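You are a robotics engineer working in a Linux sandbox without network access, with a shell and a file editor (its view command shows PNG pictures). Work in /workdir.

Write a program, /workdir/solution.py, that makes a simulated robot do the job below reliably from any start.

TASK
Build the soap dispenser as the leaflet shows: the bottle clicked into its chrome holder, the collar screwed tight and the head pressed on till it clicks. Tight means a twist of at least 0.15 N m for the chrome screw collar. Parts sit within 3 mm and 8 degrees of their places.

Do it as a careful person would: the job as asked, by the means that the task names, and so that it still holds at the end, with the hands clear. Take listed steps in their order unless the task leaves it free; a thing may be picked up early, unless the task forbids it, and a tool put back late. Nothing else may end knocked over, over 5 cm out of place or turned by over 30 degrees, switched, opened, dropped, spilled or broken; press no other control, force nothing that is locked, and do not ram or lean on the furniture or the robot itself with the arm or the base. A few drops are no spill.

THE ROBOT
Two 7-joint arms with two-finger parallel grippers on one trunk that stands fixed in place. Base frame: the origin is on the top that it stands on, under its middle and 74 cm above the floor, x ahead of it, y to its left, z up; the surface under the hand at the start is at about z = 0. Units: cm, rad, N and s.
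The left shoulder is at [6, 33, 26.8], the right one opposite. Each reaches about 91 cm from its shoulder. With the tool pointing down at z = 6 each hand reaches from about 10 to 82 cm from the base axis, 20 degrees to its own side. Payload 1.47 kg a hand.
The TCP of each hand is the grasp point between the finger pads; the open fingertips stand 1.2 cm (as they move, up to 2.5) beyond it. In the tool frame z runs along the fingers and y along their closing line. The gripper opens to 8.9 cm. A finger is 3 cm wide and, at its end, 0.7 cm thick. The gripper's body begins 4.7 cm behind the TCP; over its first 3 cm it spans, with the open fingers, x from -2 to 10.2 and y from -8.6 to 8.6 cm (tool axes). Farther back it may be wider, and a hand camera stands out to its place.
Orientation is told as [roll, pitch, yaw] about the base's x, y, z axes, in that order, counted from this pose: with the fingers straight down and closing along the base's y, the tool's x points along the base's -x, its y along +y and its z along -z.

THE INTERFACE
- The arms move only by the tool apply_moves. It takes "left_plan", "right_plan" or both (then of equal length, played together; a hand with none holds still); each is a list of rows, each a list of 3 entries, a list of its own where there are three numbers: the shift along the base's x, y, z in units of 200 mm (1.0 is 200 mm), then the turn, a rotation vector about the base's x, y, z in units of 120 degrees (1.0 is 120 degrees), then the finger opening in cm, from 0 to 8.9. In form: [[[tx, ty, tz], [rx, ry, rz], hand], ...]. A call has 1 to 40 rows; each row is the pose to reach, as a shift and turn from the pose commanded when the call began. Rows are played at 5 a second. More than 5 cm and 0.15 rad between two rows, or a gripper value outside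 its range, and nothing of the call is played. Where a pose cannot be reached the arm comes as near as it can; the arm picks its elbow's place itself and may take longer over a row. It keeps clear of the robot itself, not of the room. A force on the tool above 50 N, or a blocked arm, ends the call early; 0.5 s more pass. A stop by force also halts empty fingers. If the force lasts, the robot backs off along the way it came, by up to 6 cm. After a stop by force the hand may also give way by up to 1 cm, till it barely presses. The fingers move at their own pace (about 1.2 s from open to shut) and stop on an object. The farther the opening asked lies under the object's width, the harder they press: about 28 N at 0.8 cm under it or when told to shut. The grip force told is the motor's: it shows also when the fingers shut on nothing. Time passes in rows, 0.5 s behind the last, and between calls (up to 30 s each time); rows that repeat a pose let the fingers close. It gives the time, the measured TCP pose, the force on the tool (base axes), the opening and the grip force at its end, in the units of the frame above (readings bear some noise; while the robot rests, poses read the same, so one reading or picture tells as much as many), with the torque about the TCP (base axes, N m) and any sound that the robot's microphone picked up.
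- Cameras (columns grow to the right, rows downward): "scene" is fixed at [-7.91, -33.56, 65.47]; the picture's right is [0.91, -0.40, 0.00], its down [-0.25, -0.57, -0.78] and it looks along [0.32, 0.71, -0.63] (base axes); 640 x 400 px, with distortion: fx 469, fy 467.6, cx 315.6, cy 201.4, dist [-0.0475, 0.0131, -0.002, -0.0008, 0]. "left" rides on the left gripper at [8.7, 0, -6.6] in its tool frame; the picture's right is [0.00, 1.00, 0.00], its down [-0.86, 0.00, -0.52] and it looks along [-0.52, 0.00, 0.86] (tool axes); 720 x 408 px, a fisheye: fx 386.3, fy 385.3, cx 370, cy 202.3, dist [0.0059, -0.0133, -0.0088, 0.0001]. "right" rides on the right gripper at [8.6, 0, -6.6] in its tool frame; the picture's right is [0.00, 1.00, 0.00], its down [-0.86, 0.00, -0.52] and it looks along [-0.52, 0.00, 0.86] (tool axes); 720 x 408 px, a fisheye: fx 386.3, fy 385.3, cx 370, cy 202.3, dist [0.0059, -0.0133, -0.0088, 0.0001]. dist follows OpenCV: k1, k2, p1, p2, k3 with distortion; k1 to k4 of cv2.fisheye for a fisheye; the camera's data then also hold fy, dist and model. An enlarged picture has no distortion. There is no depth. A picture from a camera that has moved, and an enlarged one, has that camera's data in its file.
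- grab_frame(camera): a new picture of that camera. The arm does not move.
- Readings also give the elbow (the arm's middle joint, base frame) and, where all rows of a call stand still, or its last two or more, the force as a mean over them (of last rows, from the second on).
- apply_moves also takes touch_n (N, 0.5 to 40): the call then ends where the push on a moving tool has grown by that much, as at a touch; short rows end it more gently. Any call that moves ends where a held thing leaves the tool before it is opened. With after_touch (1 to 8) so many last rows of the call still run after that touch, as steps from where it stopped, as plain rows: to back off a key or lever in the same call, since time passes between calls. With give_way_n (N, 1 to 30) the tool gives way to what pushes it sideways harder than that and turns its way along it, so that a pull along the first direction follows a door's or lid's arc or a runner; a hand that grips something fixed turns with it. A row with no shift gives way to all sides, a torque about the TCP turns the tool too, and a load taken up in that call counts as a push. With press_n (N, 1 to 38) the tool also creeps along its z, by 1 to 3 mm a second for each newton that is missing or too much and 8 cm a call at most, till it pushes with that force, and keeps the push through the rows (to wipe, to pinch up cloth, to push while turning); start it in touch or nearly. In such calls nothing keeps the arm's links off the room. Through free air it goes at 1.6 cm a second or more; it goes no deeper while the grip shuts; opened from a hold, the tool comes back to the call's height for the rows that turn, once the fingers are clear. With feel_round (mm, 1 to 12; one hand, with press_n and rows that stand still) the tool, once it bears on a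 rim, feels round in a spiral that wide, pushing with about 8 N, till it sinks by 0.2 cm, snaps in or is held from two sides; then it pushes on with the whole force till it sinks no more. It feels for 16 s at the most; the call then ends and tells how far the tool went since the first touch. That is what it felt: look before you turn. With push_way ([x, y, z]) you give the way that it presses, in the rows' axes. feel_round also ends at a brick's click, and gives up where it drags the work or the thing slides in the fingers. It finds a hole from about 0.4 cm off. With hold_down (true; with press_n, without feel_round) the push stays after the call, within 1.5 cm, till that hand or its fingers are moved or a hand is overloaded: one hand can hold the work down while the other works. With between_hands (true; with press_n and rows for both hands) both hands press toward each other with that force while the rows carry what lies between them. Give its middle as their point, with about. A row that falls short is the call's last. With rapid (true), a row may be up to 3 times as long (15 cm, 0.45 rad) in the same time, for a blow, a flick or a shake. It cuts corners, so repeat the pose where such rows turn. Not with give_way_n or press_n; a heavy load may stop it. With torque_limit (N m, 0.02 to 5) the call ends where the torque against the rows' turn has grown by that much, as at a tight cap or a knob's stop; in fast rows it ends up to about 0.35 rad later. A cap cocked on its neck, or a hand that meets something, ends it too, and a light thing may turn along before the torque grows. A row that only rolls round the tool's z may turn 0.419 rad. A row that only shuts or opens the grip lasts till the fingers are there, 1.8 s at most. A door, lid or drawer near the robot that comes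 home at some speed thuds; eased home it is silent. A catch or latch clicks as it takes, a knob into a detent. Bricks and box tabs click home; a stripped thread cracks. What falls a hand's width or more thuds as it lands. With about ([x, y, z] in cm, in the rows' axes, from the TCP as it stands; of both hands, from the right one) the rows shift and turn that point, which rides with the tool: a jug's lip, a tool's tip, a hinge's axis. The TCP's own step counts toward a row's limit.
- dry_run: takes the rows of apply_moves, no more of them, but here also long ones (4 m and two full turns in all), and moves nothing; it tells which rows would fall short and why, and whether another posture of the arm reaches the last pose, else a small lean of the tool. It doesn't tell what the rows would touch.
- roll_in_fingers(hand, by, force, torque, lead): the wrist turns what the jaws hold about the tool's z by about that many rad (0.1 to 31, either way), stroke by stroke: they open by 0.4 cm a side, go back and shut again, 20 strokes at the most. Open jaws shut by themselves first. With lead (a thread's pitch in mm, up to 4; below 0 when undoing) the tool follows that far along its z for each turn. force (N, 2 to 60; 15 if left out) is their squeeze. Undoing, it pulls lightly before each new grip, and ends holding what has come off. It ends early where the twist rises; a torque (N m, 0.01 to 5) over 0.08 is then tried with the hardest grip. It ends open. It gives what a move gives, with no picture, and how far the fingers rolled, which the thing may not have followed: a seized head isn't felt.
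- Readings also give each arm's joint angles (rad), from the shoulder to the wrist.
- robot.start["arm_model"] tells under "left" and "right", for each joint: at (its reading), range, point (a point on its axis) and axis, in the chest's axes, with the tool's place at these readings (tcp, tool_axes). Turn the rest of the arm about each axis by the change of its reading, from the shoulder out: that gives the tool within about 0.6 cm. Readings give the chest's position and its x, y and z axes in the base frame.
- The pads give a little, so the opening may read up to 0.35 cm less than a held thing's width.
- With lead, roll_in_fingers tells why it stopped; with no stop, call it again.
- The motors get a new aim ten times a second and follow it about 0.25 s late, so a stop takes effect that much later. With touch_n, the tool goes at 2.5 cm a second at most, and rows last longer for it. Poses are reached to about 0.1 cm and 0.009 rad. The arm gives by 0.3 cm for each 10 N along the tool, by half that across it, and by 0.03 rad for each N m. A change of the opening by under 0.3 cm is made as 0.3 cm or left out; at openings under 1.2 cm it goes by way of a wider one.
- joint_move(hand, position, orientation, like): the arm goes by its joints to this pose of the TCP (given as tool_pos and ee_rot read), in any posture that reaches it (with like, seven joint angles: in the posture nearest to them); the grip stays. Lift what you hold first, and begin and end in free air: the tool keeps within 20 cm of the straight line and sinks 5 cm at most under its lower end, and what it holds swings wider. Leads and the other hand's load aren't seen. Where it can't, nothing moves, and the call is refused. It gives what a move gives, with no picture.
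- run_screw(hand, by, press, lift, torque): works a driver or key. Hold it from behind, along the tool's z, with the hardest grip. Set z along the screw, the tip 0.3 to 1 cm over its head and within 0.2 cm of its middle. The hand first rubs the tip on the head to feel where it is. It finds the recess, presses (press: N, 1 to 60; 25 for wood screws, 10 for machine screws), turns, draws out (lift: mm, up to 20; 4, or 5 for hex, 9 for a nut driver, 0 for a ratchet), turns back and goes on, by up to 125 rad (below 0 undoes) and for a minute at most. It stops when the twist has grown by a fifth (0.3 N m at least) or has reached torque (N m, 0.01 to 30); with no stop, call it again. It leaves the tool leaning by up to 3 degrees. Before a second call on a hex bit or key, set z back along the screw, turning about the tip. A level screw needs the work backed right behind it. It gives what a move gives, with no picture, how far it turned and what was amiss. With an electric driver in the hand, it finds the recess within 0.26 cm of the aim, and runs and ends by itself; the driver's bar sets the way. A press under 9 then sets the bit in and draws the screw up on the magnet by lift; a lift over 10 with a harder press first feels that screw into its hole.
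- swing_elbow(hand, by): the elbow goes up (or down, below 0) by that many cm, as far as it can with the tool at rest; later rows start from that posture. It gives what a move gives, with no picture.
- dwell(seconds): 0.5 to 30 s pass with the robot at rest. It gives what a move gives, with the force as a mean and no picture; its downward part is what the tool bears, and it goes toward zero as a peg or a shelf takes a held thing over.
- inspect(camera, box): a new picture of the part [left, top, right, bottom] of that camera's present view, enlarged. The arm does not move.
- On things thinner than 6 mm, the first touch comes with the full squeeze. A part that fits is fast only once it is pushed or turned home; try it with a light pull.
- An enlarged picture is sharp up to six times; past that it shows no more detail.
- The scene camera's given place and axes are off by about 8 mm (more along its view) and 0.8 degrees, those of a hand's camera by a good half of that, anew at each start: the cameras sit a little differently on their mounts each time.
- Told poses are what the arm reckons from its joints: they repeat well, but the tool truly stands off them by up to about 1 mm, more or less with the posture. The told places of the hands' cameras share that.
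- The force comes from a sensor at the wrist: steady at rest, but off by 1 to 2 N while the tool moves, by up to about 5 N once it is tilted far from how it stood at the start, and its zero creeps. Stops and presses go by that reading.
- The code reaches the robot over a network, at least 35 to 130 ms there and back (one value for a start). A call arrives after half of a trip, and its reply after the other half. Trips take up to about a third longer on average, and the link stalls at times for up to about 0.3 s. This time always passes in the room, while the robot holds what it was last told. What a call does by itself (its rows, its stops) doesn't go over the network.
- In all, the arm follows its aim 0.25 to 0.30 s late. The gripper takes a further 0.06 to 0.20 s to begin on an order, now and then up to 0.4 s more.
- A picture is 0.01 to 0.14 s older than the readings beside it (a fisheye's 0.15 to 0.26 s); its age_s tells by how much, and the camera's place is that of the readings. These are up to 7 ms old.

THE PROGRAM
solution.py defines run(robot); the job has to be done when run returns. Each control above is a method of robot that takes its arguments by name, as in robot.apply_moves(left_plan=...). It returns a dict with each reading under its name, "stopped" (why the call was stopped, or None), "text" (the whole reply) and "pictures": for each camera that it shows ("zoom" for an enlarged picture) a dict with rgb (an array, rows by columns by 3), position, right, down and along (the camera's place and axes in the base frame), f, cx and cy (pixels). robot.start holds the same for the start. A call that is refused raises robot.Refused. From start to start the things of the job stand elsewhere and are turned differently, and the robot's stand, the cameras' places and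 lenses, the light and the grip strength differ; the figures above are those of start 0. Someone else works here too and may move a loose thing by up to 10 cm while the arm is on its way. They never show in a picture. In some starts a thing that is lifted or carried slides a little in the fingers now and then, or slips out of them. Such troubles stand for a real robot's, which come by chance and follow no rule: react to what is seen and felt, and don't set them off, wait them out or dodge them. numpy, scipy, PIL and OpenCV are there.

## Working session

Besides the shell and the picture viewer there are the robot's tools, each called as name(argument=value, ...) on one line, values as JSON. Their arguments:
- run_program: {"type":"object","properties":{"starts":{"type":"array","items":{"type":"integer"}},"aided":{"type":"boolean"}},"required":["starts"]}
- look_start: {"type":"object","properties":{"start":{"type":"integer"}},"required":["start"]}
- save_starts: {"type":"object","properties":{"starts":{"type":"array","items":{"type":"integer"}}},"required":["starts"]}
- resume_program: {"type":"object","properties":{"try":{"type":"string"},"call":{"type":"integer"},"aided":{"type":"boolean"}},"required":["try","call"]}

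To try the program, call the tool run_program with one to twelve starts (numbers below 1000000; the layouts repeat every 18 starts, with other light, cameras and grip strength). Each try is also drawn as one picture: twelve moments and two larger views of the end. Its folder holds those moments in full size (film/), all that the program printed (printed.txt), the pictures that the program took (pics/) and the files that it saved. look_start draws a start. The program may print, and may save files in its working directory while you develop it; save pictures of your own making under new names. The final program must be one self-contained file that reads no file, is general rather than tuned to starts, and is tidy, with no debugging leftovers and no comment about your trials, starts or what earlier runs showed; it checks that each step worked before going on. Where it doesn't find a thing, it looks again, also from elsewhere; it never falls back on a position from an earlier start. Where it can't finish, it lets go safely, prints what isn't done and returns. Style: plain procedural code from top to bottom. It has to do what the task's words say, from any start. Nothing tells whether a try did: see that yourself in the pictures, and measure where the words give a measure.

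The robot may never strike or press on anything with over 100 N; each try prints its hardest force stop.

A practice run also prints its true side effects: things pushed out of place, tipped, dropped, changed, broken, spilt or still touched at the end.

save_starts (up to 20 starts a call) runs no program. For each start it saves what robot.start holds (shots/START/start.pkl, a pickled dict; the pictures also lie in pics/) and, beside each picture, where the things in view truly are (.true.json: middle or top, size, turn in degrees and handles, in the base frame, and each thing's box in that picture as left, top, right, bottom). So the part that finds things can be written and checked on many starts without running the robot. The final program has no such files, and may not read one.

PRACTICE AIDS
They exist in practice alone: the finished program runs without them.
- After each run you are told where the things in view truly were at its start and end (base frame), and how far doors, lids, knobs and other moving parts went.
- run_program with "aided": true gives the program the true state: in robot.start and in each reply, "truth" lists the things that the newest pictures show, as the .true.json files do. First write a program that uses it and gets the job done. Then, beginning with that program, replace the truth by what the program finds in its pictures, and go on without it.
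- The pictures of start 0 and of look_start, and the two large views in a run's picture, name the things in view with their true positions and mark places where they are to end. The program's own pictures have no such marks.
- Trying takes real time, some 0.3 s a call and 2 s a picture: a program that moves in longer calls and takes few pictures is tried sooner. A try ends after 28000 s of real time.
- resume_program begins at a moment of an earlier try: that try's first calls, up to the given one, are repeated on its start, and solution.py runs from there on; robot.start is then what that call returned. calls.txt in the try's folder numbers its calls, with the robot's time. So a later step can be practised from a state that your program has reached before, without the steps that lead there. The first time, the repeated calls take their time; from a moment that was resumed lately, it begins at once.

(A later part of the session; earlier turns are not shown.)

View /tmp/m0.png

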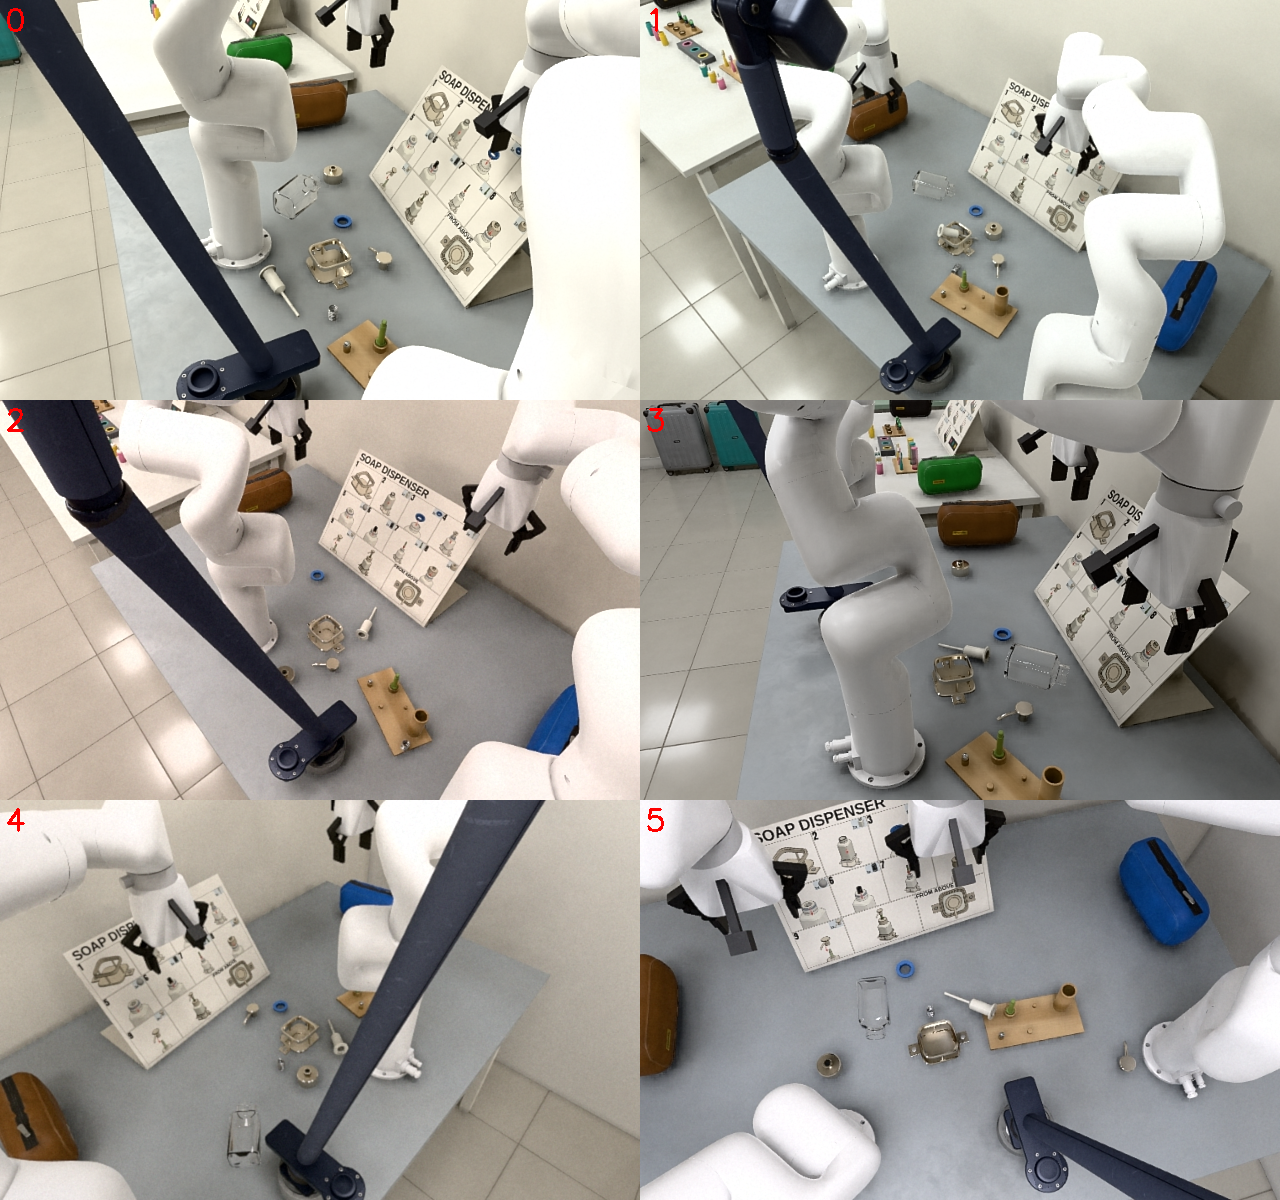

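View /tmp/m1.png

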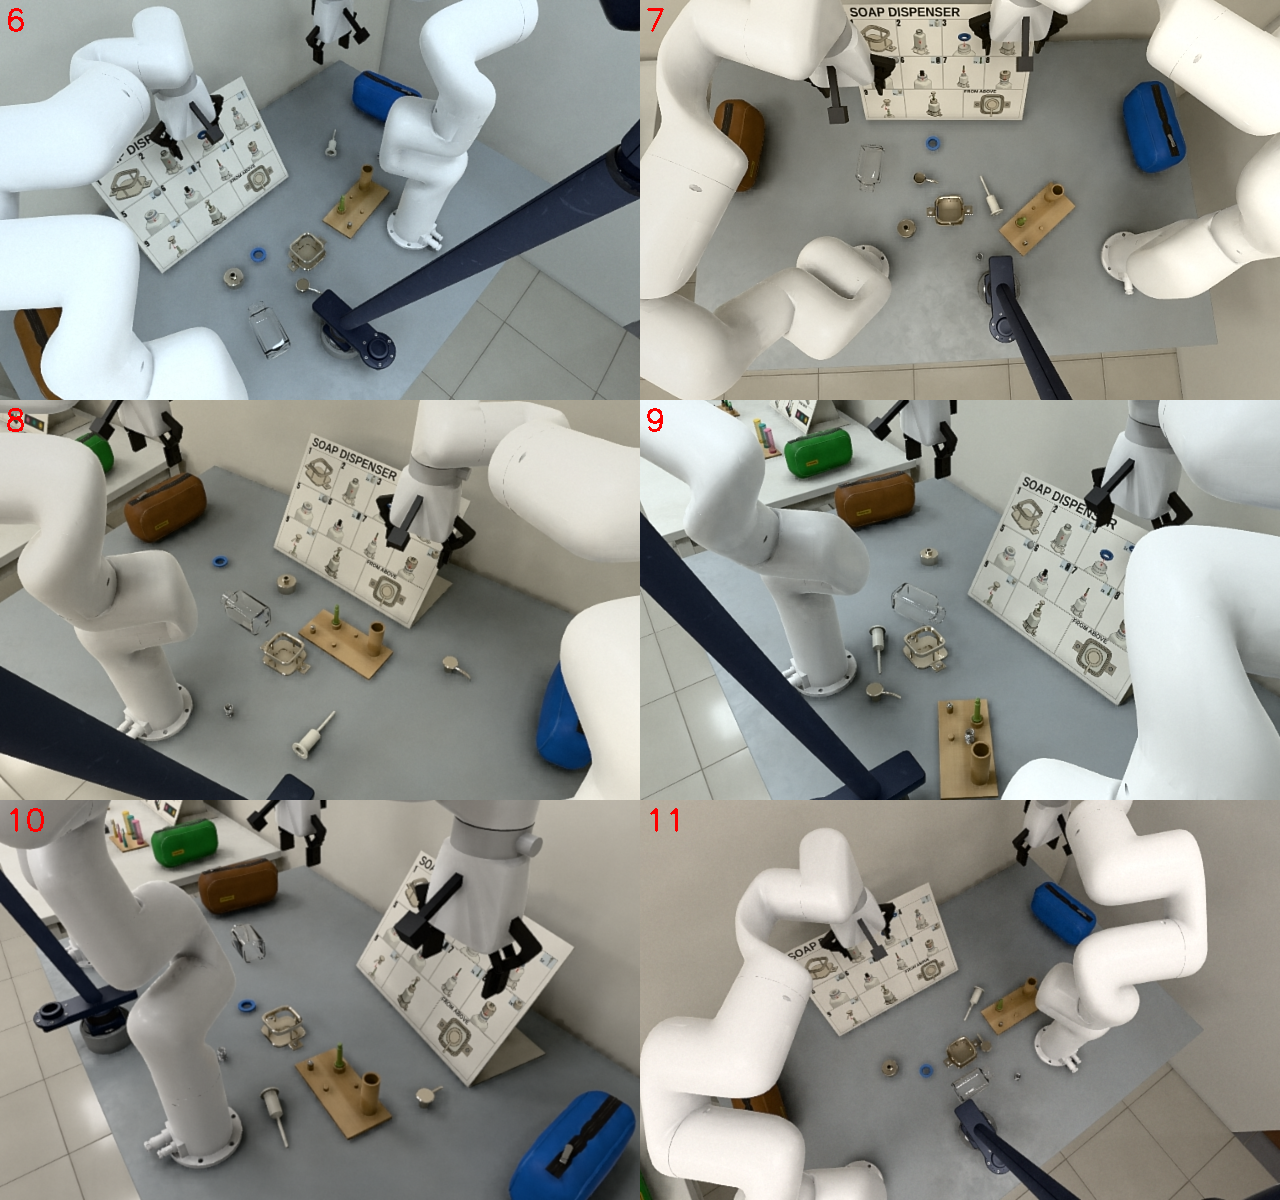

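View /tmp/m2.png

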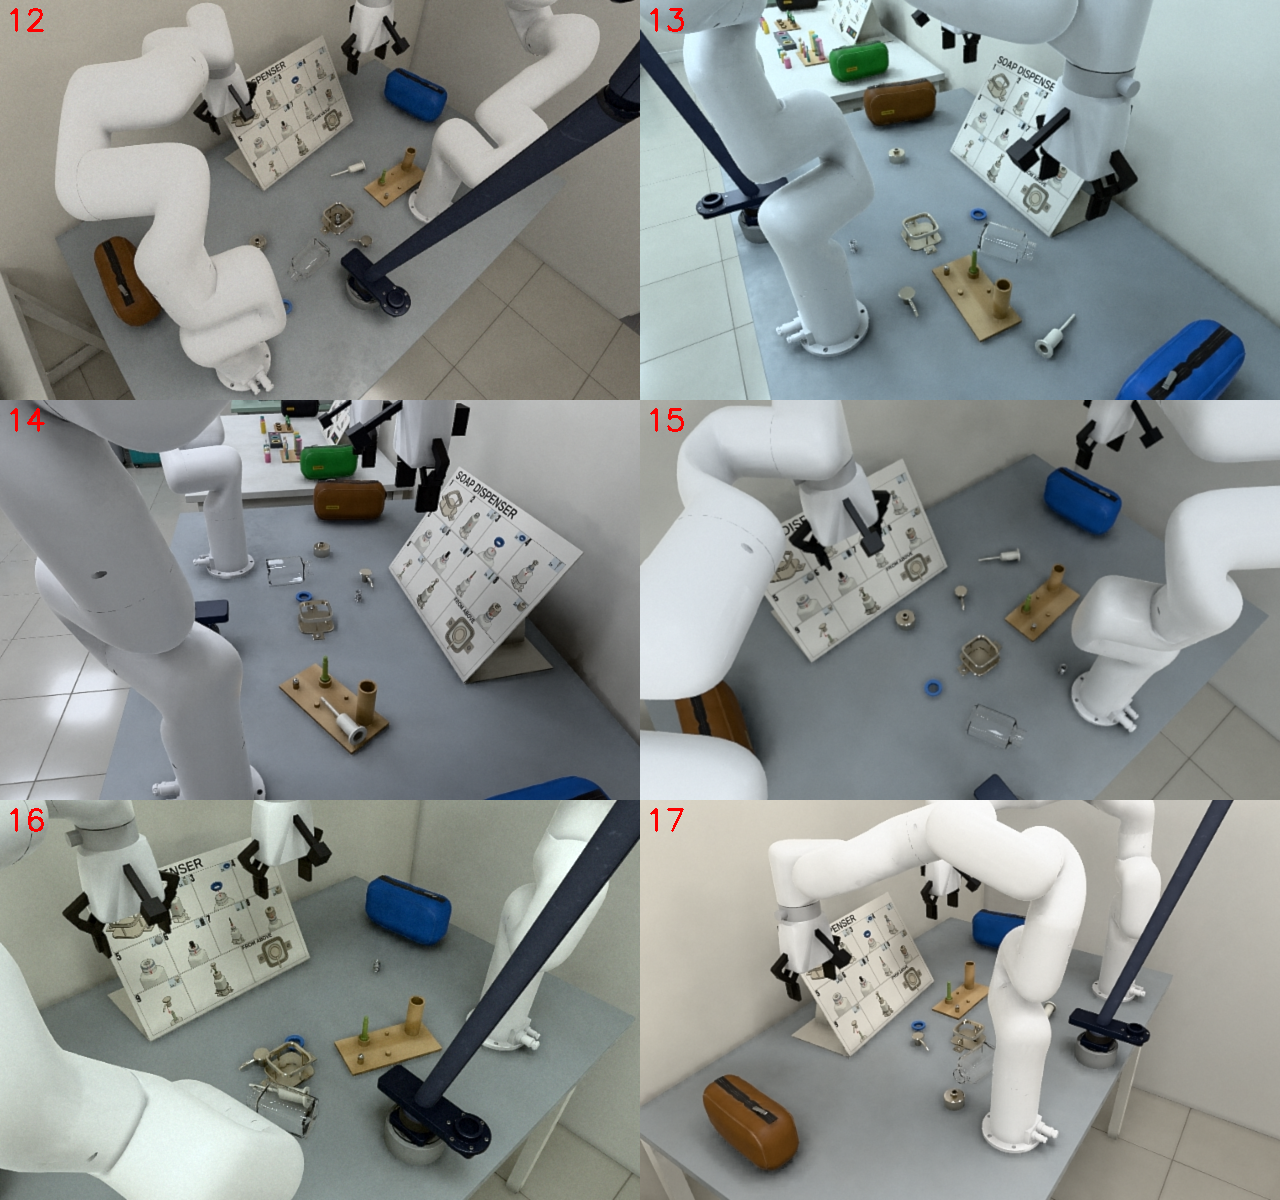

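look_start(start=7)

```text
t: 0.0
left_tool_pos: [37.51, 27.14, 34.43]
left_ee_rot: [0.0, 0.001, 0.0]
left_force: [0.0, 0.0, 0.0]
left_moment: [0.0, 0.0, 0.0]
left_opening: 8.87
left_gripper_force: 0.0
left_joint angles: [0.674, -0.579, -0.353, 2.196, -0.19, 1.499, -2.751]
left_elbow: [-2.21, 41.81, 54.0]
right_tool_pos: [46.21, -2.65, 31.93]
right_ee_rot: [0.0, 0.0, -0.002]
right_force: [0.0, 0.0, 0.0]
right_moment: [0.0, 0.0, 0.0]
right_opening: 8.87
right_gripper_force: 0.1
right_joint angles: [0.485, 0.086, 0.169, 1.679, -0.014, 1.379, -2.484]
right_elbow: [12.31, -28.7, 55.6]
chest position: [-0.01, -0.0, 26.81]
chest axes: [[1.0, -0.0004, 0.0], [0.0004, 1.0, 0.0], [0.0, 0.0, 1.0]]
pictures: runs/002_start7/pics/000_scene.png, runs/002_start7/pics/000_right.png, runs/002_start7/pics/000_left.png
```

```bash
cd /workdir; cat > solution.py <<'EOF'
import numpy as np, pickle
from scipy.spatial.transform import Rotation as Rot
def run(robot):
    s=robot.start
    print(s.get('truth'))
    print([m for m in dir(robot) if not m.startswith('_')])
    r=robot.joint_move(hand='left',position=[30,50,30],orientation=[0,0,0])
    print(r['text']); print(r.keys(), r['pictures'].keys())
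    r=robot.joint_move(hand='right',position=[30,-30,30],orientation=[0,0,0])
    r=robot.grab_frame(camera='scene')
    print(r['text']); print(r.keys(), r['pictures'].keys())
    r=robot.inspect(camera='scene',box=[215,0,405,125])
    print(r['text']); print(r.keys(), {k:(v if k!='rgb' else v.shape) for k,v in r['pictures']['zoom'].items()})
    for b in ([215,10,315,72],[295,10,395,72],[215,55,315,120],[295,55,395,120],[270,180,350,240],[350,170,450,260],[190,130,290,200],[250,150,380,245]):
        r=robot.inspect(camera='scene',box=b)
        print({k:(v if k!='rgb' else v.shape) for k,v in r['pictures']['zoom'].items()})
    r=robot.apply_moves(right_plan=[[[0,0,0.1],[0,0,0],8.9]])
    print(r['text']); print(r.keys(), r['pictures'].keys())
    r=robot.dry_run(right_plan=[[[0,0,0.1],[0,0,0],8.9],[[4,0,0.1],[0,0,0],8.9]])
    print(r)
EOF
```

```text
(no output)
```

run_program(starts=[7], aided=true)

```text
start 7: the program ran to its end; ended at 5 s after 14 calls; force stops 0; side effects: none; picture: runs/003_start7/film.png
truly, at the start (base frame, cm): blue neck seal middle [38.4, 14.5, 0.5], turned -30.0 degrees; white pump chamber middle [23.8, 0.7, 1.0], turned 109.0 degrees; steel valve ball middle [10.6, -7.5, 2.5], turned -50.0 degrees; steel pump spring middle [8.0, 4.1, 1.3], turned -145.0 degrees; green pump piston middle [16.0, -6.7, 4.2], turned -50.0 degrees; frosted square bottle middle [31.5, 30.8, 2.9], turned -162.0 degrees; chrome screw collar middle [15.9, 22.0, 1.7], turned 84.0 degrees; chrome pump head middle [28.2, 16.6, 1.4], turned -13.0 degrees; leaflet middle [54.6, 10.8, 13.3], turned -93.0 degrees; pump parts board middle [16.9, -11.4, 4.4], turned -50.0 degrees
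truly, at the end (base frame, cm): blue neck seal middle [38.4, 14.5, 0.5], turned -30.0 degrees; white pump chamber middle [23.8, 0.7, 1.0], turned 109.0 degrees; steel valve ball middle [10.6, -7.5, 2.5], turned -50.0 degrees; steel pump spring middle [8.0, 4.1, 1.3], turned -145.0 degrees; green pump piston middle [16.0, -6.7, 4.2], turned -50.0 degrees; frosted square bottle middle [31.5, 30.8, 2.9], turned -162.0 degrees; chrome screw collar middle [15.9, 22.0, 1.7], turned 84.0 degrees; chrome pump head middle [28.2, 16.6, 1.4], turned -13.0 degrees; wash bag middle [38.5, 64.1, 6.3], turned -6.0 degrees; wash bag middle [38.4, -41.8, 6.3], turned 6.0 degrees; pump parts board middle [16.9, -11.4, 4.4], turned -50.0 degrees
 2.428, -0.293, 1.593, -2.634]
right_elbow: [-7.47, -48.19, 48.6]
right joints allow a turn about the tool's z of: [6.283, -1.92]
chest position: [-0.01, -0.0, 26.81]
chest axes: [[1.0, 0.0, 0.0], [0.0, 1.0, 0.0], [0.0, 0.0, 1.0]]
dict_keys(['stopped', 'text', 't', 'left_tool_pos', 'left_ee_rot', 'left_force', 'left_moment', 'left_opening', 'left_gripper_force', 'left_joint angles', 'left_elbow', 'right_tool_pos', 'right_ee_rot', 'right_force', 'right_moment', 'right_opening', 'right_gripper_force', 'right_joint angles', 'right_elbow', "right joints allow a turn about the tool's z of", 'chest position', 'chest axes', 'truth', 'pictures']) dict_keys([])
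{'stopped': None, 'text': 'right hand would fall short: row 2 (row 2: the arm is stretched; short by 40.2 cm and 0.0 rad; no clear posture reaches the last pose from here)', 'right hand would fall short': 'row 2 (row 2: the arm is stretched; short by 40.2 cm and 0.0 rad; no clear posture reaches the last pose from here)', 'truth': [{'name': 'blue neck seal', 'centre': [38.4, 14.5, 0.5], 'size': [3.8, 3.8, 0.9], 'yaw': -30.0, 'tilt': 0, 'foot_top_z': [0.0, 0.9]}, {'name': 'white pump chamber', 'centre': [23.8, 0.7, 1.0], 'size': [3.4, 3.2, 11.0], 'yaw': 109.0, 'tilt': 83, 'foot_top_z': [-1.3, 3.2]}, {'name': 'steel valve ball', 'centre': [10.6, -7.5, 2.5], 'size': [1.1, 1.1, 1.1], 'yaw': -50.0, 'tilt': 0, 'foot_top_z': [1.9, 3.0]}, {'name': 'steel pump spring', 'centre': [8.0, 4.1, 1.3], 'size': [1.6, 1.6, 2.6], 'yaw': -145.0, 'tilt': 0, 'foot_top_z': [0.0, 2.6]}, {'name': 'green pump piston', 'centre': [16.0, -6.7, 4.2], 'size': [1.6, 1.6, 6.8], 'yaw': -50.0, 'tilt': 0, 'foot_top_z': [0.8, 7.6]}, {'name': 'frosted square bottle', 'centre': [31.5, 30.8, 2.9], 'size': [5.8, 5.8, 11.4], 'yaw': -162.0, 'tilt': 90, 'foot_top_z': [0.0, 5.8]}, {'name': 'chrome screw collar', 'centre': [15.9, 22.0, 1.7], 'size': [4.6, 4.6, 3.4], 'yaw': 84.0, 'tilt': 0, 'foot_top_z': [0.0, 3.4]}, {'name': 'chrome pump head', 'centre': [28.2, 16.6, 1.4], 'size': [3.1, 6.5, 2.8], 'yaw': -13.0, 'tilt': 0, 'foot_top_z': [0.0, 2.8]}, {'name': 'wash bag', 'centre': [38.5, 64.1, 6.3], 'size': [23.2, 9.8, 12.6], 'yaw': -6.0, 'tilt': 0, 'foot_top_z': [0.0, 12.6]}, {'name': 'wash bag', 'centre': [38.4, -41.8, 6.3], 'size': [23.2, 9.8, 12.6], 'yaw': 6.0, 'tilt': 0, 'foot_top_z': [0.0, 12.6]}, {'name': 'pump parts board', 'centre': [16.9, -11.4, 4.4], 'size': [19.0, 9.0, 8.8], 'yaw': -50.0, 'tilt': 0, 'foot_top_z':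 [0.0, 8.8]}], 'pictures': {}}
```

```bash
cd /workdir; ls -R runs/003_start7; cat runs/003_start7/calls.txt; cut -c1-700 runs/003_start7/printed.txt
```

```text
runs/003_start7:
calls.txt
film
film.png
pics
printed.txt
solution.py

runs/003_start7/film:
00_0s.png
01_0s.png
02_0s.png
03_4s.png
04_4s.png
05_4s.png
06_4s.png
07_4s.png
08_4s.png
09_5s.png
10_5s.png
11_5s.png

runs/003_start7/pics:
000_left.json
000_left.png
000_right.json
000_right.png
000_scene.json
000_scene.png
003_scene.json
003_scene.png
004_zoom.json
004_zoom.png
005_zoom.json
005_zoom.png
006_zoom.json
006_zoom.png
007_zoom.json
007_zoom.png
008_zoom.json
008_zoom.png
009_zoom.json
009_zoom.png
010_zoom.json
010_zoom.png
011_zoom.json
011_zoom.png
012_zoom.json
012_zoom.png
1 1.6 s joint_move
2 3.5 s joint_move
3 3.5 s grab_frame
4 3.6 s inspect
5 3.7 s inspect
6 3.7 s inspect
7 3.8 s inspect
8 3.8 s inspect
9 3.9 s inspect
10 3.9 s inspect
11 4.0 s inspect
12 4.0 s inspect
13 4.8 s apply_moves
14 4.9 s dry_run
[{'name': 'blue neck seal', 'centre': [38.4, 14.5, 0.5], 'size': [3.8, 3.8, 0.9], 'yaw': -30.0, 'tilt': 0, 'foot_top_z': [0.0, 0.9]}, {'name': 'white pump chamber', 'centre': [23.8, 0.7, 1.0], 'size': [3.4, 3.2, 11.0], 'yaw': 109.0, 'tilt': 83, 'foot_top_z': [-1.3, 3.2]}, {'name': 'steel valve ball', 'centre': [10.6, -7.5, 2.5], 'size': [1.1, 1.1, 1.1], 'yaw': -50.0, 'tilt': 0, 'foot_top_z': [1.9, 3.0]}, {'name': 'steel pump spring', 'centre': [8.0, 4.1, 1.3], 'size': [1.6, 1.6, 2.6], 'yaw': -145.0, 'tilt': 0, 'foot_top_z': [0.0, 2.6]}, {'name': 'green pump piston', 'centre': [16.0, -6.7, 4.2], 'size': [1.6, 1.6, 6.8], 'yaw': -50.0, 'tilt': 0, 'foot_top_z': [0.8, 7.6]}, {'name': 'frosted squ
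['Refused', 'start']
t: 1.6
left_tool_pos: [30.02, 50.0, 29.98]
left_ee_rot: [0.002, -0.003, 0.002]
left_force: [0.0, 0.0, 0.0]
left_moment: [0.0, 0.0, 0.01]
left_opening: 8.87
left_gripper_force: 0.1
left_joint angles: [0.813, -1.222, -0.778, 2.32, -0.754, 1.829, -2.887]
left_elbow: [-9.39, 54.6, 40.31]
right_tool_pos: [46.2, -2.6, 31.92]
right_ee_rot: [0.0, 0.0, 0.0]
right_force: [0.2, 0.1, -0.1]
right_moment: [-0.02, 0.03, 0.0]
right_opening: 8.87
right_gripper_force: 0.0
right_joint angles: [0.485, 0.086, 0.169, 1.681, -0.014, 1.377, -2.482]
right_elbow: [12.29, -28.6, 55.6]
chest position: [-0.01, -0.0, 26.81]
chest axes: [[1.0, 0.0001, 0.0], [-0.0001, 1.0, 0.0], [0.0, 0.0, 1.0]]
dict_keys(['stopped', 'text', 't', 'left_tool_pos', 'left_ee_rot', 'left_force', 'left_moment', 'left_opening', 'left_gripper_force', 'left_joint angles', 'left_elbow', 'right_tool_pos', 'right_ee_rot', 'right_force', 'right_moment', 'right_opening', 'right_gripper_force', 'right_joint angles', 'right_elbow', 'chest position', 'chest axes', 'truth', 'pictures']) dict_keys([])
taken
dict_keys(['stopped', 'text', 'taken', 'truth', 'pictures']) dict_keys(['scene'])
3.11 times; it has an f, cx and cy of its own
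dict_keys(['stopped', 'text', '3.11 times; it has an f, cx and cy of its own', 'truth', 'pictures']) {'position': array([ 3.3 , 10.84, 98.2 ]), 'right': array([-0.0566, -0.9984,  0.    ]), 'down': array([-0.9781,  0.0554, -0.2008]), 'along': array([ 0.2005, -0.0114, -0.9796]), 'f': 1189.8, 'cx': 337.2, 'cy': 634.7, 'age_s': 0.105, 'rgb': (397, 640, 3)}
{'position': array([ 3.3 , 10.84, 98.2 ]), 'right': array([-0.0566, -0.9984,  0.    ]), 'down': array([-0.9781,  0.0554, -0.2008]), 'along': array([ 0.2005, -0.0114, -0.9796]), 'f': 2385.9, 'cx': 638.3, 'cy': 1207.8, 'age_s': 0.121, 'rgb': (397, 640, 3)}
{'position': array([ 3.3 , 10.84, 98.2 ]), 'right': array([-0.0566, -0.9984,  0.    ]), 'down': array([-0.9781,  0.0554, -0.2008]), 'along': array([ 0.2005, -0.0114, -0.9796]), 'f': 2385.9, 'cx': 134.2, 'cy': 1207.8, 'age_s': 0.115, 'rgb': (397, 640, 3)}
{'position': array([ 3.3 , 10.84, 98.2 ]), 'right': array([-0.0566, -0.9984,  0.    ]), 'down': array([-0.9781,  0.0554, -0.2008]), 'along': array([ 0.2005, -0.0114, -0.9796]), 'f': 2299.9, 'cx': 625.8, 'cy': 887.5, 'age_s': 0.108, 'rgb': (397, 640, 3)}
{'position': array([ 3.3 , 10.84, 98.2 ]), 'right': array([-0.0566, -0.9984,  0.    ]), 'down': array([-0.9781,  0.0554, -0.2008]), 'along': array([ 0.2005, -0.0114, -0.9796]), 'f': 2302.9, 'cx': 141.4, 'cy': 888.1, 'age_s': 0.125, 'rgb': (397, 640, 3)}
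{'position': array([ 3.3 , 10.84, 98.2 ]), 'right': array([-0.0566, -0.9984,  0.    ]), 'down': array([-0.9781,  0.0554, -0.2008]), 'along': array([ 0.2005, -0.0114, -0.9796]), 'f': 2524.1, 'cx': 356.9, 'cy': 141.1, 'age_s': 0.119, 'rgb': (397, 640, 3)}
{'position': array([ 3.3 , 10.84, 98.2 ]), 'right': array([-0.0566, -0.9984,  0.    ]), 'down': array([-0.9781,  0.0554, -0.2008]), 'along': array([ 0.2005, -0.0114, -0.9796]), 'f': 1671.7, 'cx': -50.9, 'cy': 137.6, 'age_s': 0.125, 'rgb': (397, 640, 3)}
{'position': array([ 3.3 , 10.84, 98.2 ]), 'right': array([-0.0566, -0.9984,  0.    ]), 'down': array([-0.9781,  0.0554, -0.2008]), 'along': array([ 0.2005, -0.0114, -0.9796]), 'f': 2155.7, 'cx': 747.1, 'cy': 404.4, 'age_s': 0.109, 'rgb': (397, 640, 3)}
{'position': array([ 3.3 , 10.84, 98.2 ]), 'right': array([-0.0566, -0.9984,  0.    ]), 'down': array([-0.9781,  0.0554, -0.2008]), 'along': array([ 0.2005, -0.0114, -0.9796]), 'f': 1591.3, 'cx': 322.4, 'cy': 214.4, 'age_s': 0.136, 'rgb': (397, 640, 3)}
t: 4.8
left_tool_pos: [30.01, 50.02, 29.96]
left_ee_rot: [0.004, -0.003, 0.002]
left_force: [-0.1, 0.1, 0.0]
left_moment: [-0.01, -0.01, 0.0]
left_opening: 8.87
left_gripper_force: 0.2
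left_joint angles: [0.813, -1.222, -0.778, 2.32, -0.756, 1.829, -2.889]
left_elbow: [-9.39, 54.6, 40.31]
right_tool_pos: [30.02, -29.98, 31.99]
right_ee_rot: [0.0, 0.002, -0.003]
right_force: [0.2, 0.4, -0.1]
right_moment: [-0.05, 0.03, -0.01]
right_opening: 8.87
right_gripper_force: 0.1
right_joint angles: [0.747, -0.915, -0.375, 2.428, -0.293, 1.593, -2.634]
right_elbow: [-7.47, -48.19, 48.6]
right joints allow a turn about the tool's z of: [6.283, -1.92]
chest position: [-0.01, -0.0, 26.81]
chest axes: [[1.0, 0.0, 0.0], [0.0, 1.0, 0.0], [0.0, 0.0, 1.0]]
dict_keys(['stopped', 'text', 't', 'left_tool_pos', 'left_ee_rot', 'left_force', 'left_moment', 'left_opening', 'left_gripper_force', 'left_joint angles', 'left_elbow', 'right_tool_pos', 'right_ee_rot', 'right_force', 'right_moment', 'right_opening', 'right_gripper_force', 'right_joint angles', 'right_elbow', "right joints allow a turn about the tool's z of", 'chest position', 'chest axes', 'truth', 'pictures']) dict_keys([])
{'stopped': None, 'text': 'right hand would fall short: row 2 (row 2: the arm is stretched; short by 40.2 cm and 0.0 rad; no clear posture reaches the last pose from here)', 'right hand would fall short': 'row 2 (row 2: the arm is stretched; short by 40.2 cm and 0.0 rad; no clear posture reaches the last pose from here)', 'truth': [{'name': 'blue neck seal', 'centre': [38.4, 14.5, 0.5], 'size': [3.8, 3.8, 0.9], 'yaw': -30.0, 'tilt': 0, 'foot_top_z': [0.0, 0.9]}, {'name': 'white pump chamber', 'centre': [23.8, 0.7, 1.0], 'size': [3.4, 3.2, 11.0], 'yaw': 109.0, 'tilt': 83, 'foot_top_z': [-1.3, 3.2]}, {'name': 'steel valve ball', 'centre': [10.6, -7.5, 2.5], 'size': [1.1, 1.1, 1.1], 'yaw': -50.
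```

View /workdir/runs/003_start7/film.png

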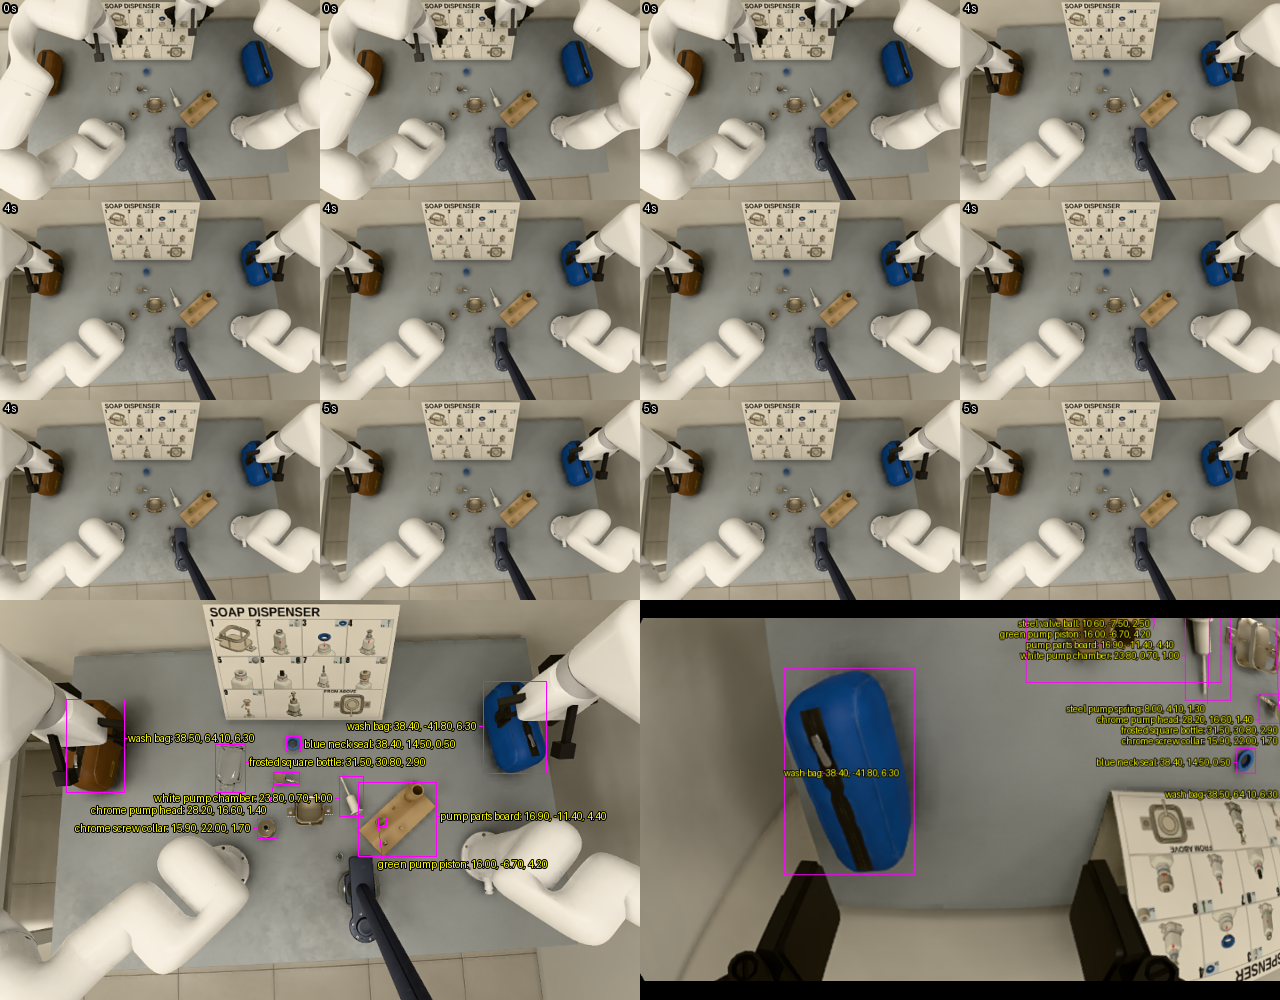

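```bash
cd /workdir; mkdir -p tools; cat > tools/mont.py <<'EOF'
#!/usr/bin/env python3
import sys,cv2,numpy as np,os
def mont(out,files,cols,scale=1.0):
    ims=[]
    for f in files:
        im=cv2.imread(f)
        if scale!=1: im=cv2.resize(im,None,fx=scale,fy=scale,interpolation=cv2.INTER_AREA if scale<1 else cv2.INTER_CUBIC)
        cv2.putText(im,os.path.basename(f)[:-4],(3,14),0,0.5,(0,0,255),1)
        ims.append(im)
    H=max(i.shape[0] for i in ims);W=max(i.shape[1] for i in ims)
    rows=(len(ims)+cols-1)//cols
    M=np.zeros((rows*H,cols*W,3),np.uint8)
    for k,i in enumerate(ims): M[k//cols*H:k//cols*H+i.shape[0],k%cols*W:k%cols*W+i.shape[1]]=i
    cv2.imwrite(out,M)
if __name__=='__main__':
    mont(sys.argv[1],sys.argv[4:],int(sys.argv[2]),float(sys.argv[3]))
EOF
chmod +x tools/mont.py; tools/mont.py /tmp/a.png 2 1.3 runs/003_start7/pics/00[5-8]_zoom.png;  tools/mont.py /tmp/b.png 2 1.3 runs/003_start7/pics/009_zoom.png runs/003_start7/pics/01[012]_zoom.png
```

```text
(no output)
```

View /tmp/a.png

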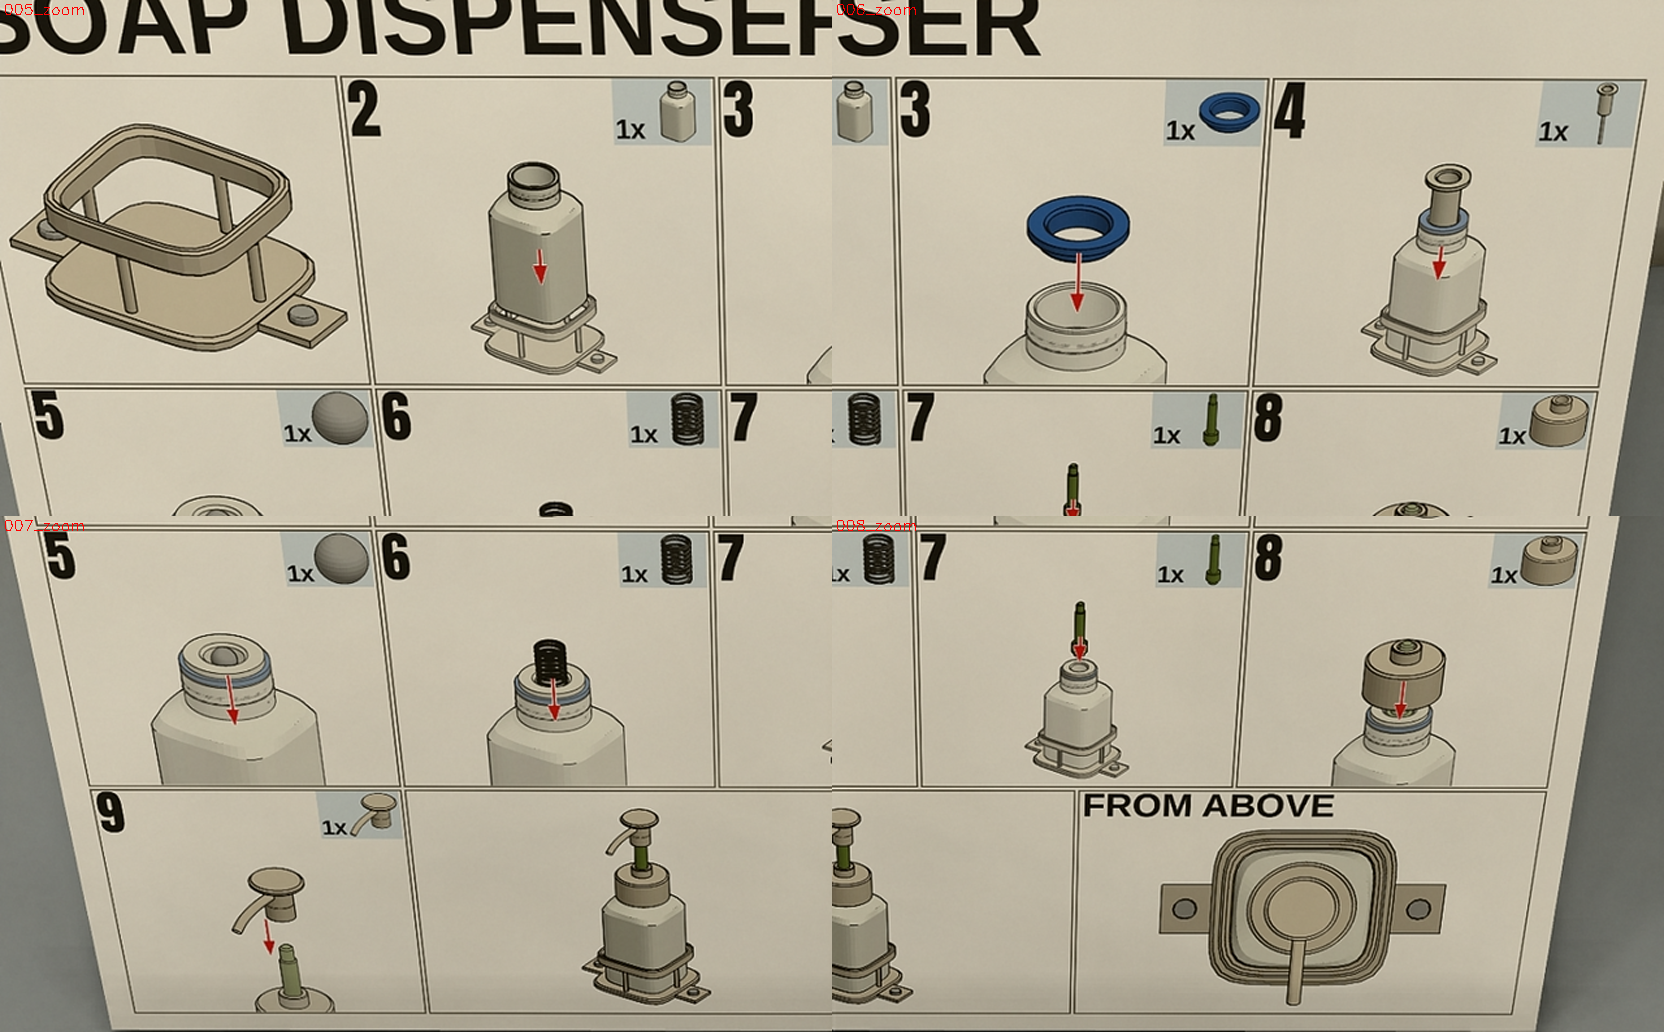

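View /tmp/b.png

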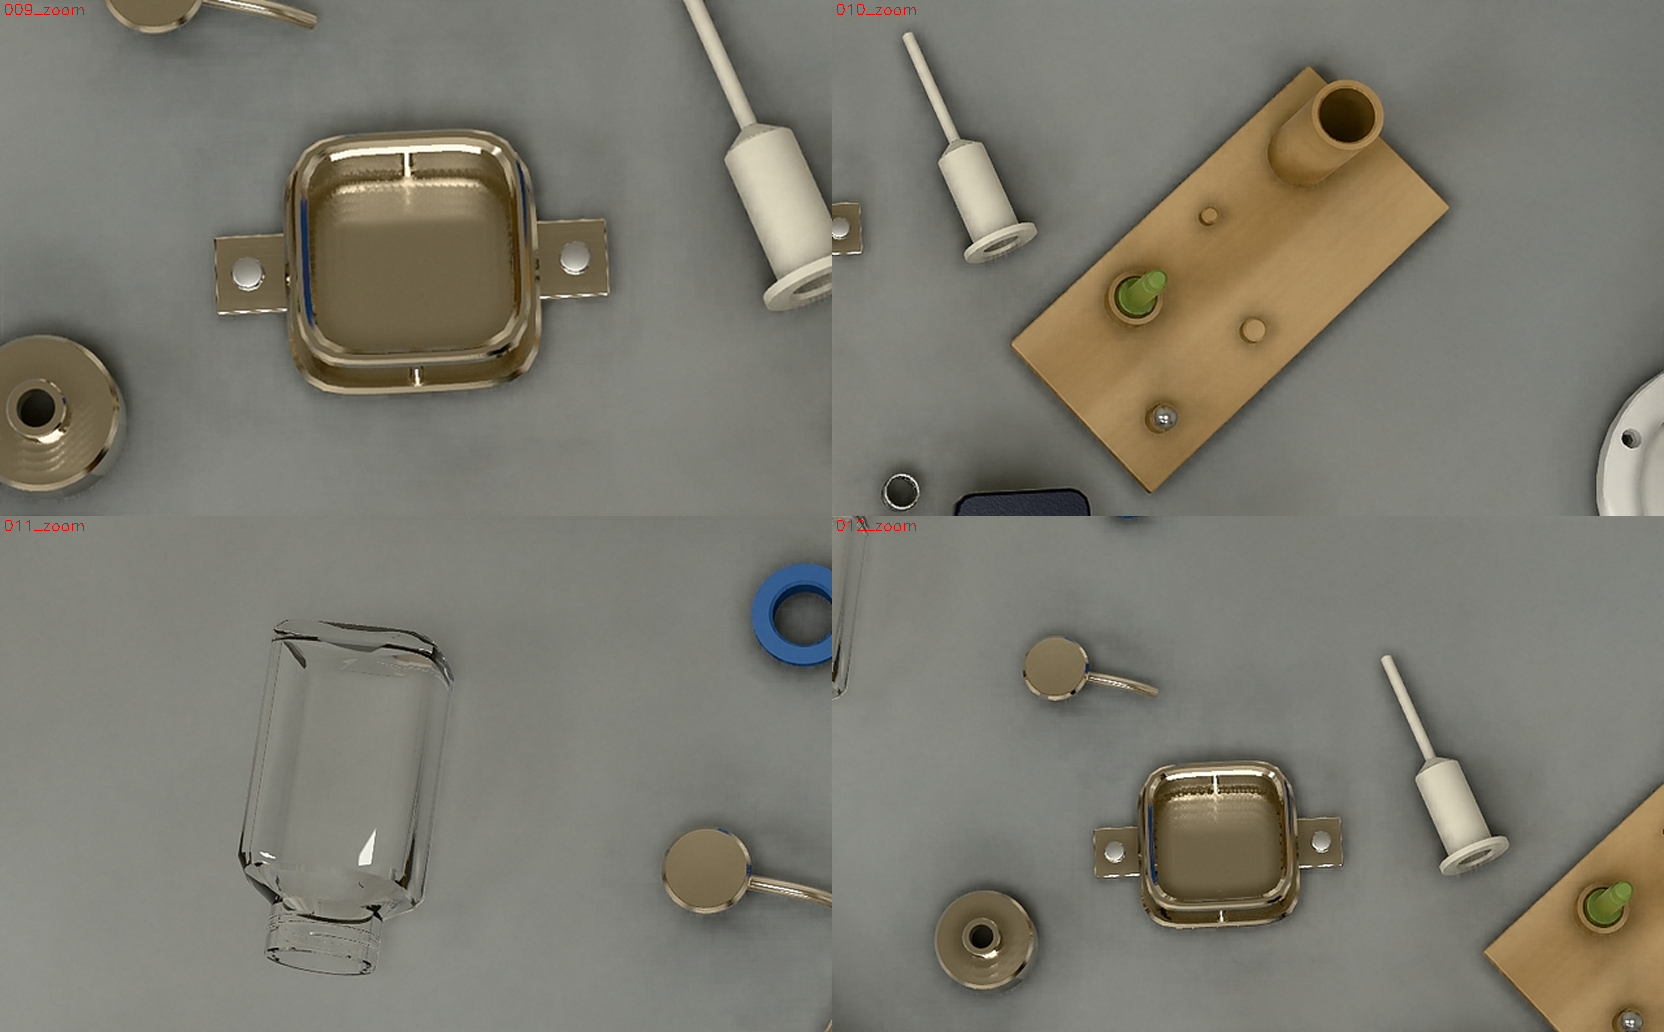

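```bash
cd /workdir; mkdir -p dev; cat > dev/base0.py <<'EOF'
import numpy as np, pickle, cv2, time
from scipy.spatial.transform import Rotation as Rot
DOWN=np.diag([-1.0,1.0,-1.0])
S={}
def rot(v): return Rot.from_rotvec(v).as_matrix()
def rz(a): return rot([0,0,a])
def keep(r):
    S.update({k:v for k,v in r.items() if k!='pictures'}); return r
def pose(h):
    return np.array(S[h+'_tool_pos'],float), Rot.from_euler('xyz',S[h+'_ee_rot']).as_matrix()@DOWN
def rpy(R): return Rot.from_matrix(R@DOWN).as_euler('xyz').tolist()
GRIP={'left':8.9,'right':8.9}
def extra(r):
    return {k:v for k,v in r.items() if k not in('text','truth','pictures','chest position','chest axes') and not k.startswith(('left_','right_')) and v is not None}
def show(h,tag,r):
    print(tag,S[h+'_tool_pos'],S[h+'_ee_rot'],'F',S[h+'_force'],'M',S[h+'_moment'],'o',S[h+'_opening'],S[h+'_gripper_force'],extra(r))
def move(h,p=None,R=None,grip=None,step=3.0,turn=0.12,hold=0,tag=None,**kw):
    p0,R0=pose(h)
    p=p0 if p is None else np.array(p,float); R=R0 if R is None else R
    if grip is not None: GRIP[h]=grip
    d=p-p0; w=Rot.from_matrix(R@R0.T).as_rotvec()
    n=int(min(40-hold,max(1,np.ceil(np.linalg.norm(d)/step),np.ceil(np.linalg.norm(w)/turn))))
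    rows=[[(d*min(1,(i+1)/n)/20).tolist(),(w*min(1,(i+1)/n)/np.radians(120)).tolist(),GRIP[h]] for i in range(n+hold)]
    r=keep(S['robot'].apply_moves(**{h+'_plan':rows},**kw))
    if tag: show(h,tag,r)
    return r
def shift(h,d,**kw): return move(h,pose(h)[0]+np.array(d),**kw)
def jmove(h,p,R,tag=None,**kw):
    r=keep(S['robot'].joint_move(hand=h,position=list(map(float,p)),orientation=rpy(R),**kw))
    if tag: show(h,tag,r)
    return r
def project(pic,P):
    P=np.atleast_2d(P)-pic['position']
    x,y,z=P@pic['right'],P@pic['down'],P@pic['along']
    if pic.get('model')=='fisheye':
        r=np.hypot(x,y)+1e-9; t=np.arctan2(r,z); k=pic['dist']
        s=t*(1+k[0]*t**2+k[1]*t**4+k[2]*t**6+k[3]*t**8)/r
        return np.c_[pic['f']*x*s+pic['cx'],pic['fy']*y*s+pic['cy']]
    return np.c_[pic['f']*x/z+pic['cx'],pic.get('fy',pic['f'])*y/z+pic['cy']]
MOUNT={}
SHOTS=[]
def begin(robot):
    S['robot']=robot; keep(robot.start)
    for h in GRIP:
        p,R=pose(h); c=robot.start['pictures'][h]
        MOUNT[h]=(R.T@(c['position']-p),R.T@np.c_[c['right'],c['down'],c['along']])
def camnow(h):
    c=dict(S['robot'].start['pictures'][h])
    if h=='scene': return c
    p,R=pose(h); A=R@MOUNT[h][1]
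    c.update(position=p+R@MOUNT[h][0],right=A[:,0],down=A[:,1],along=A[:,2]); return c
def store(h,r,key,tag,**kw):
    keep(r); pic=dict(r['pictures'][key]); rec={k:v for k,v in pic.items()}
    rec.update(hand=h,tag=tag,state={k:v for k,v in S.items() if k not in('robot','text')},**kw)
    SHOTS.append(rec); return pic
def grab(h,tag=''): return store(h,S['robot'].grab_frame(camera=h),h,tag)
def zoom(h,P,half,tag='',aspect=720/408):
    c=camnow(h); u,v=project(c,np.array(P,float))[0]; s=c['f']*half/np.linalg.norm(np.array(P)-c['position'])
    H,W=c['rgb'].shape[:2]
    box=[int(max(0,u-s*aspect)),int(max(0,v-s)),int(min(W,u+s*aspect)),int(min(H,v+s))]
    return store(h,S['robot'].inspect(camera=h,box=box),'zoom',tag,box=box)
def dump(): pickle.dump(SHOTS,open('shots.pkl','wb'))
def true(name):
    for t in S['truth']:
        if name in t['name']: return t
def viewpose(h,P,dist,yaw,lean):
    """camera looks at P from dist; lean is the angle of the view from the vertical"""
    A=rz(yaw)@rot([0,-lean,0])@np.array([[0,1,0],[1,0,0],[0,0,-1.0]]).T
    R=A@MOUNT[h][1].T
    return np.array(P)-dist*A[:,2]-R@MOUNT[h][0],R
EOF
cat > dev/e1.py <<'EOF'
def run(robot):
    begin(robot)
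    T={n:np.array(true(n)['centre']) for n in ['seal','chamber','ball','spring','piston','bottle','collar','head']}
    T['holder']=np.array([20.8,10.5,2.0])
    jmove('right',[30,-35,35],DOWN)
    for h,names,yaws in (('left',['holder','seal','bottle','collar','head'],(-0.8,-2.3,0.7)),('right',['holder','chamber','ball','piston','spring'],(0.8,2.3,-0.7))):
        for n in names:
            for yaw,lean in zip(yaws,(0.2,0.6,0.85)):
                p,R=viewpose(h,T[n],26,yaw,lean)
                try: jmove(h,p,R,tag=n)
                except robot.Refused as e: print(n,'refused',e); continue
                zoom(h,T[n],{'holder':7,'bottle':7,'chamber':6.5,'piston':4.5,'head':4}.get(n,3),n)
            grab(h,n)
        jmove(h,[30,35 if h=='left' else -35,35],DOWN)
    h='right'
    for g in (4.0,1.5,0):
        move(h,grip=g,hold=2,tag='grip'); grab(h,'fingers')
    for i in range(4):
        r=keep(robot.dwell(seconds=0.5)); show(h,'dwell',r)
    for i in range(8):
        shift(h,[0.02,0,0],tag='small')
    dump()
EOF
cat dev/base0.py dev/e1.py > solution.py
```

```text
(no output)
```

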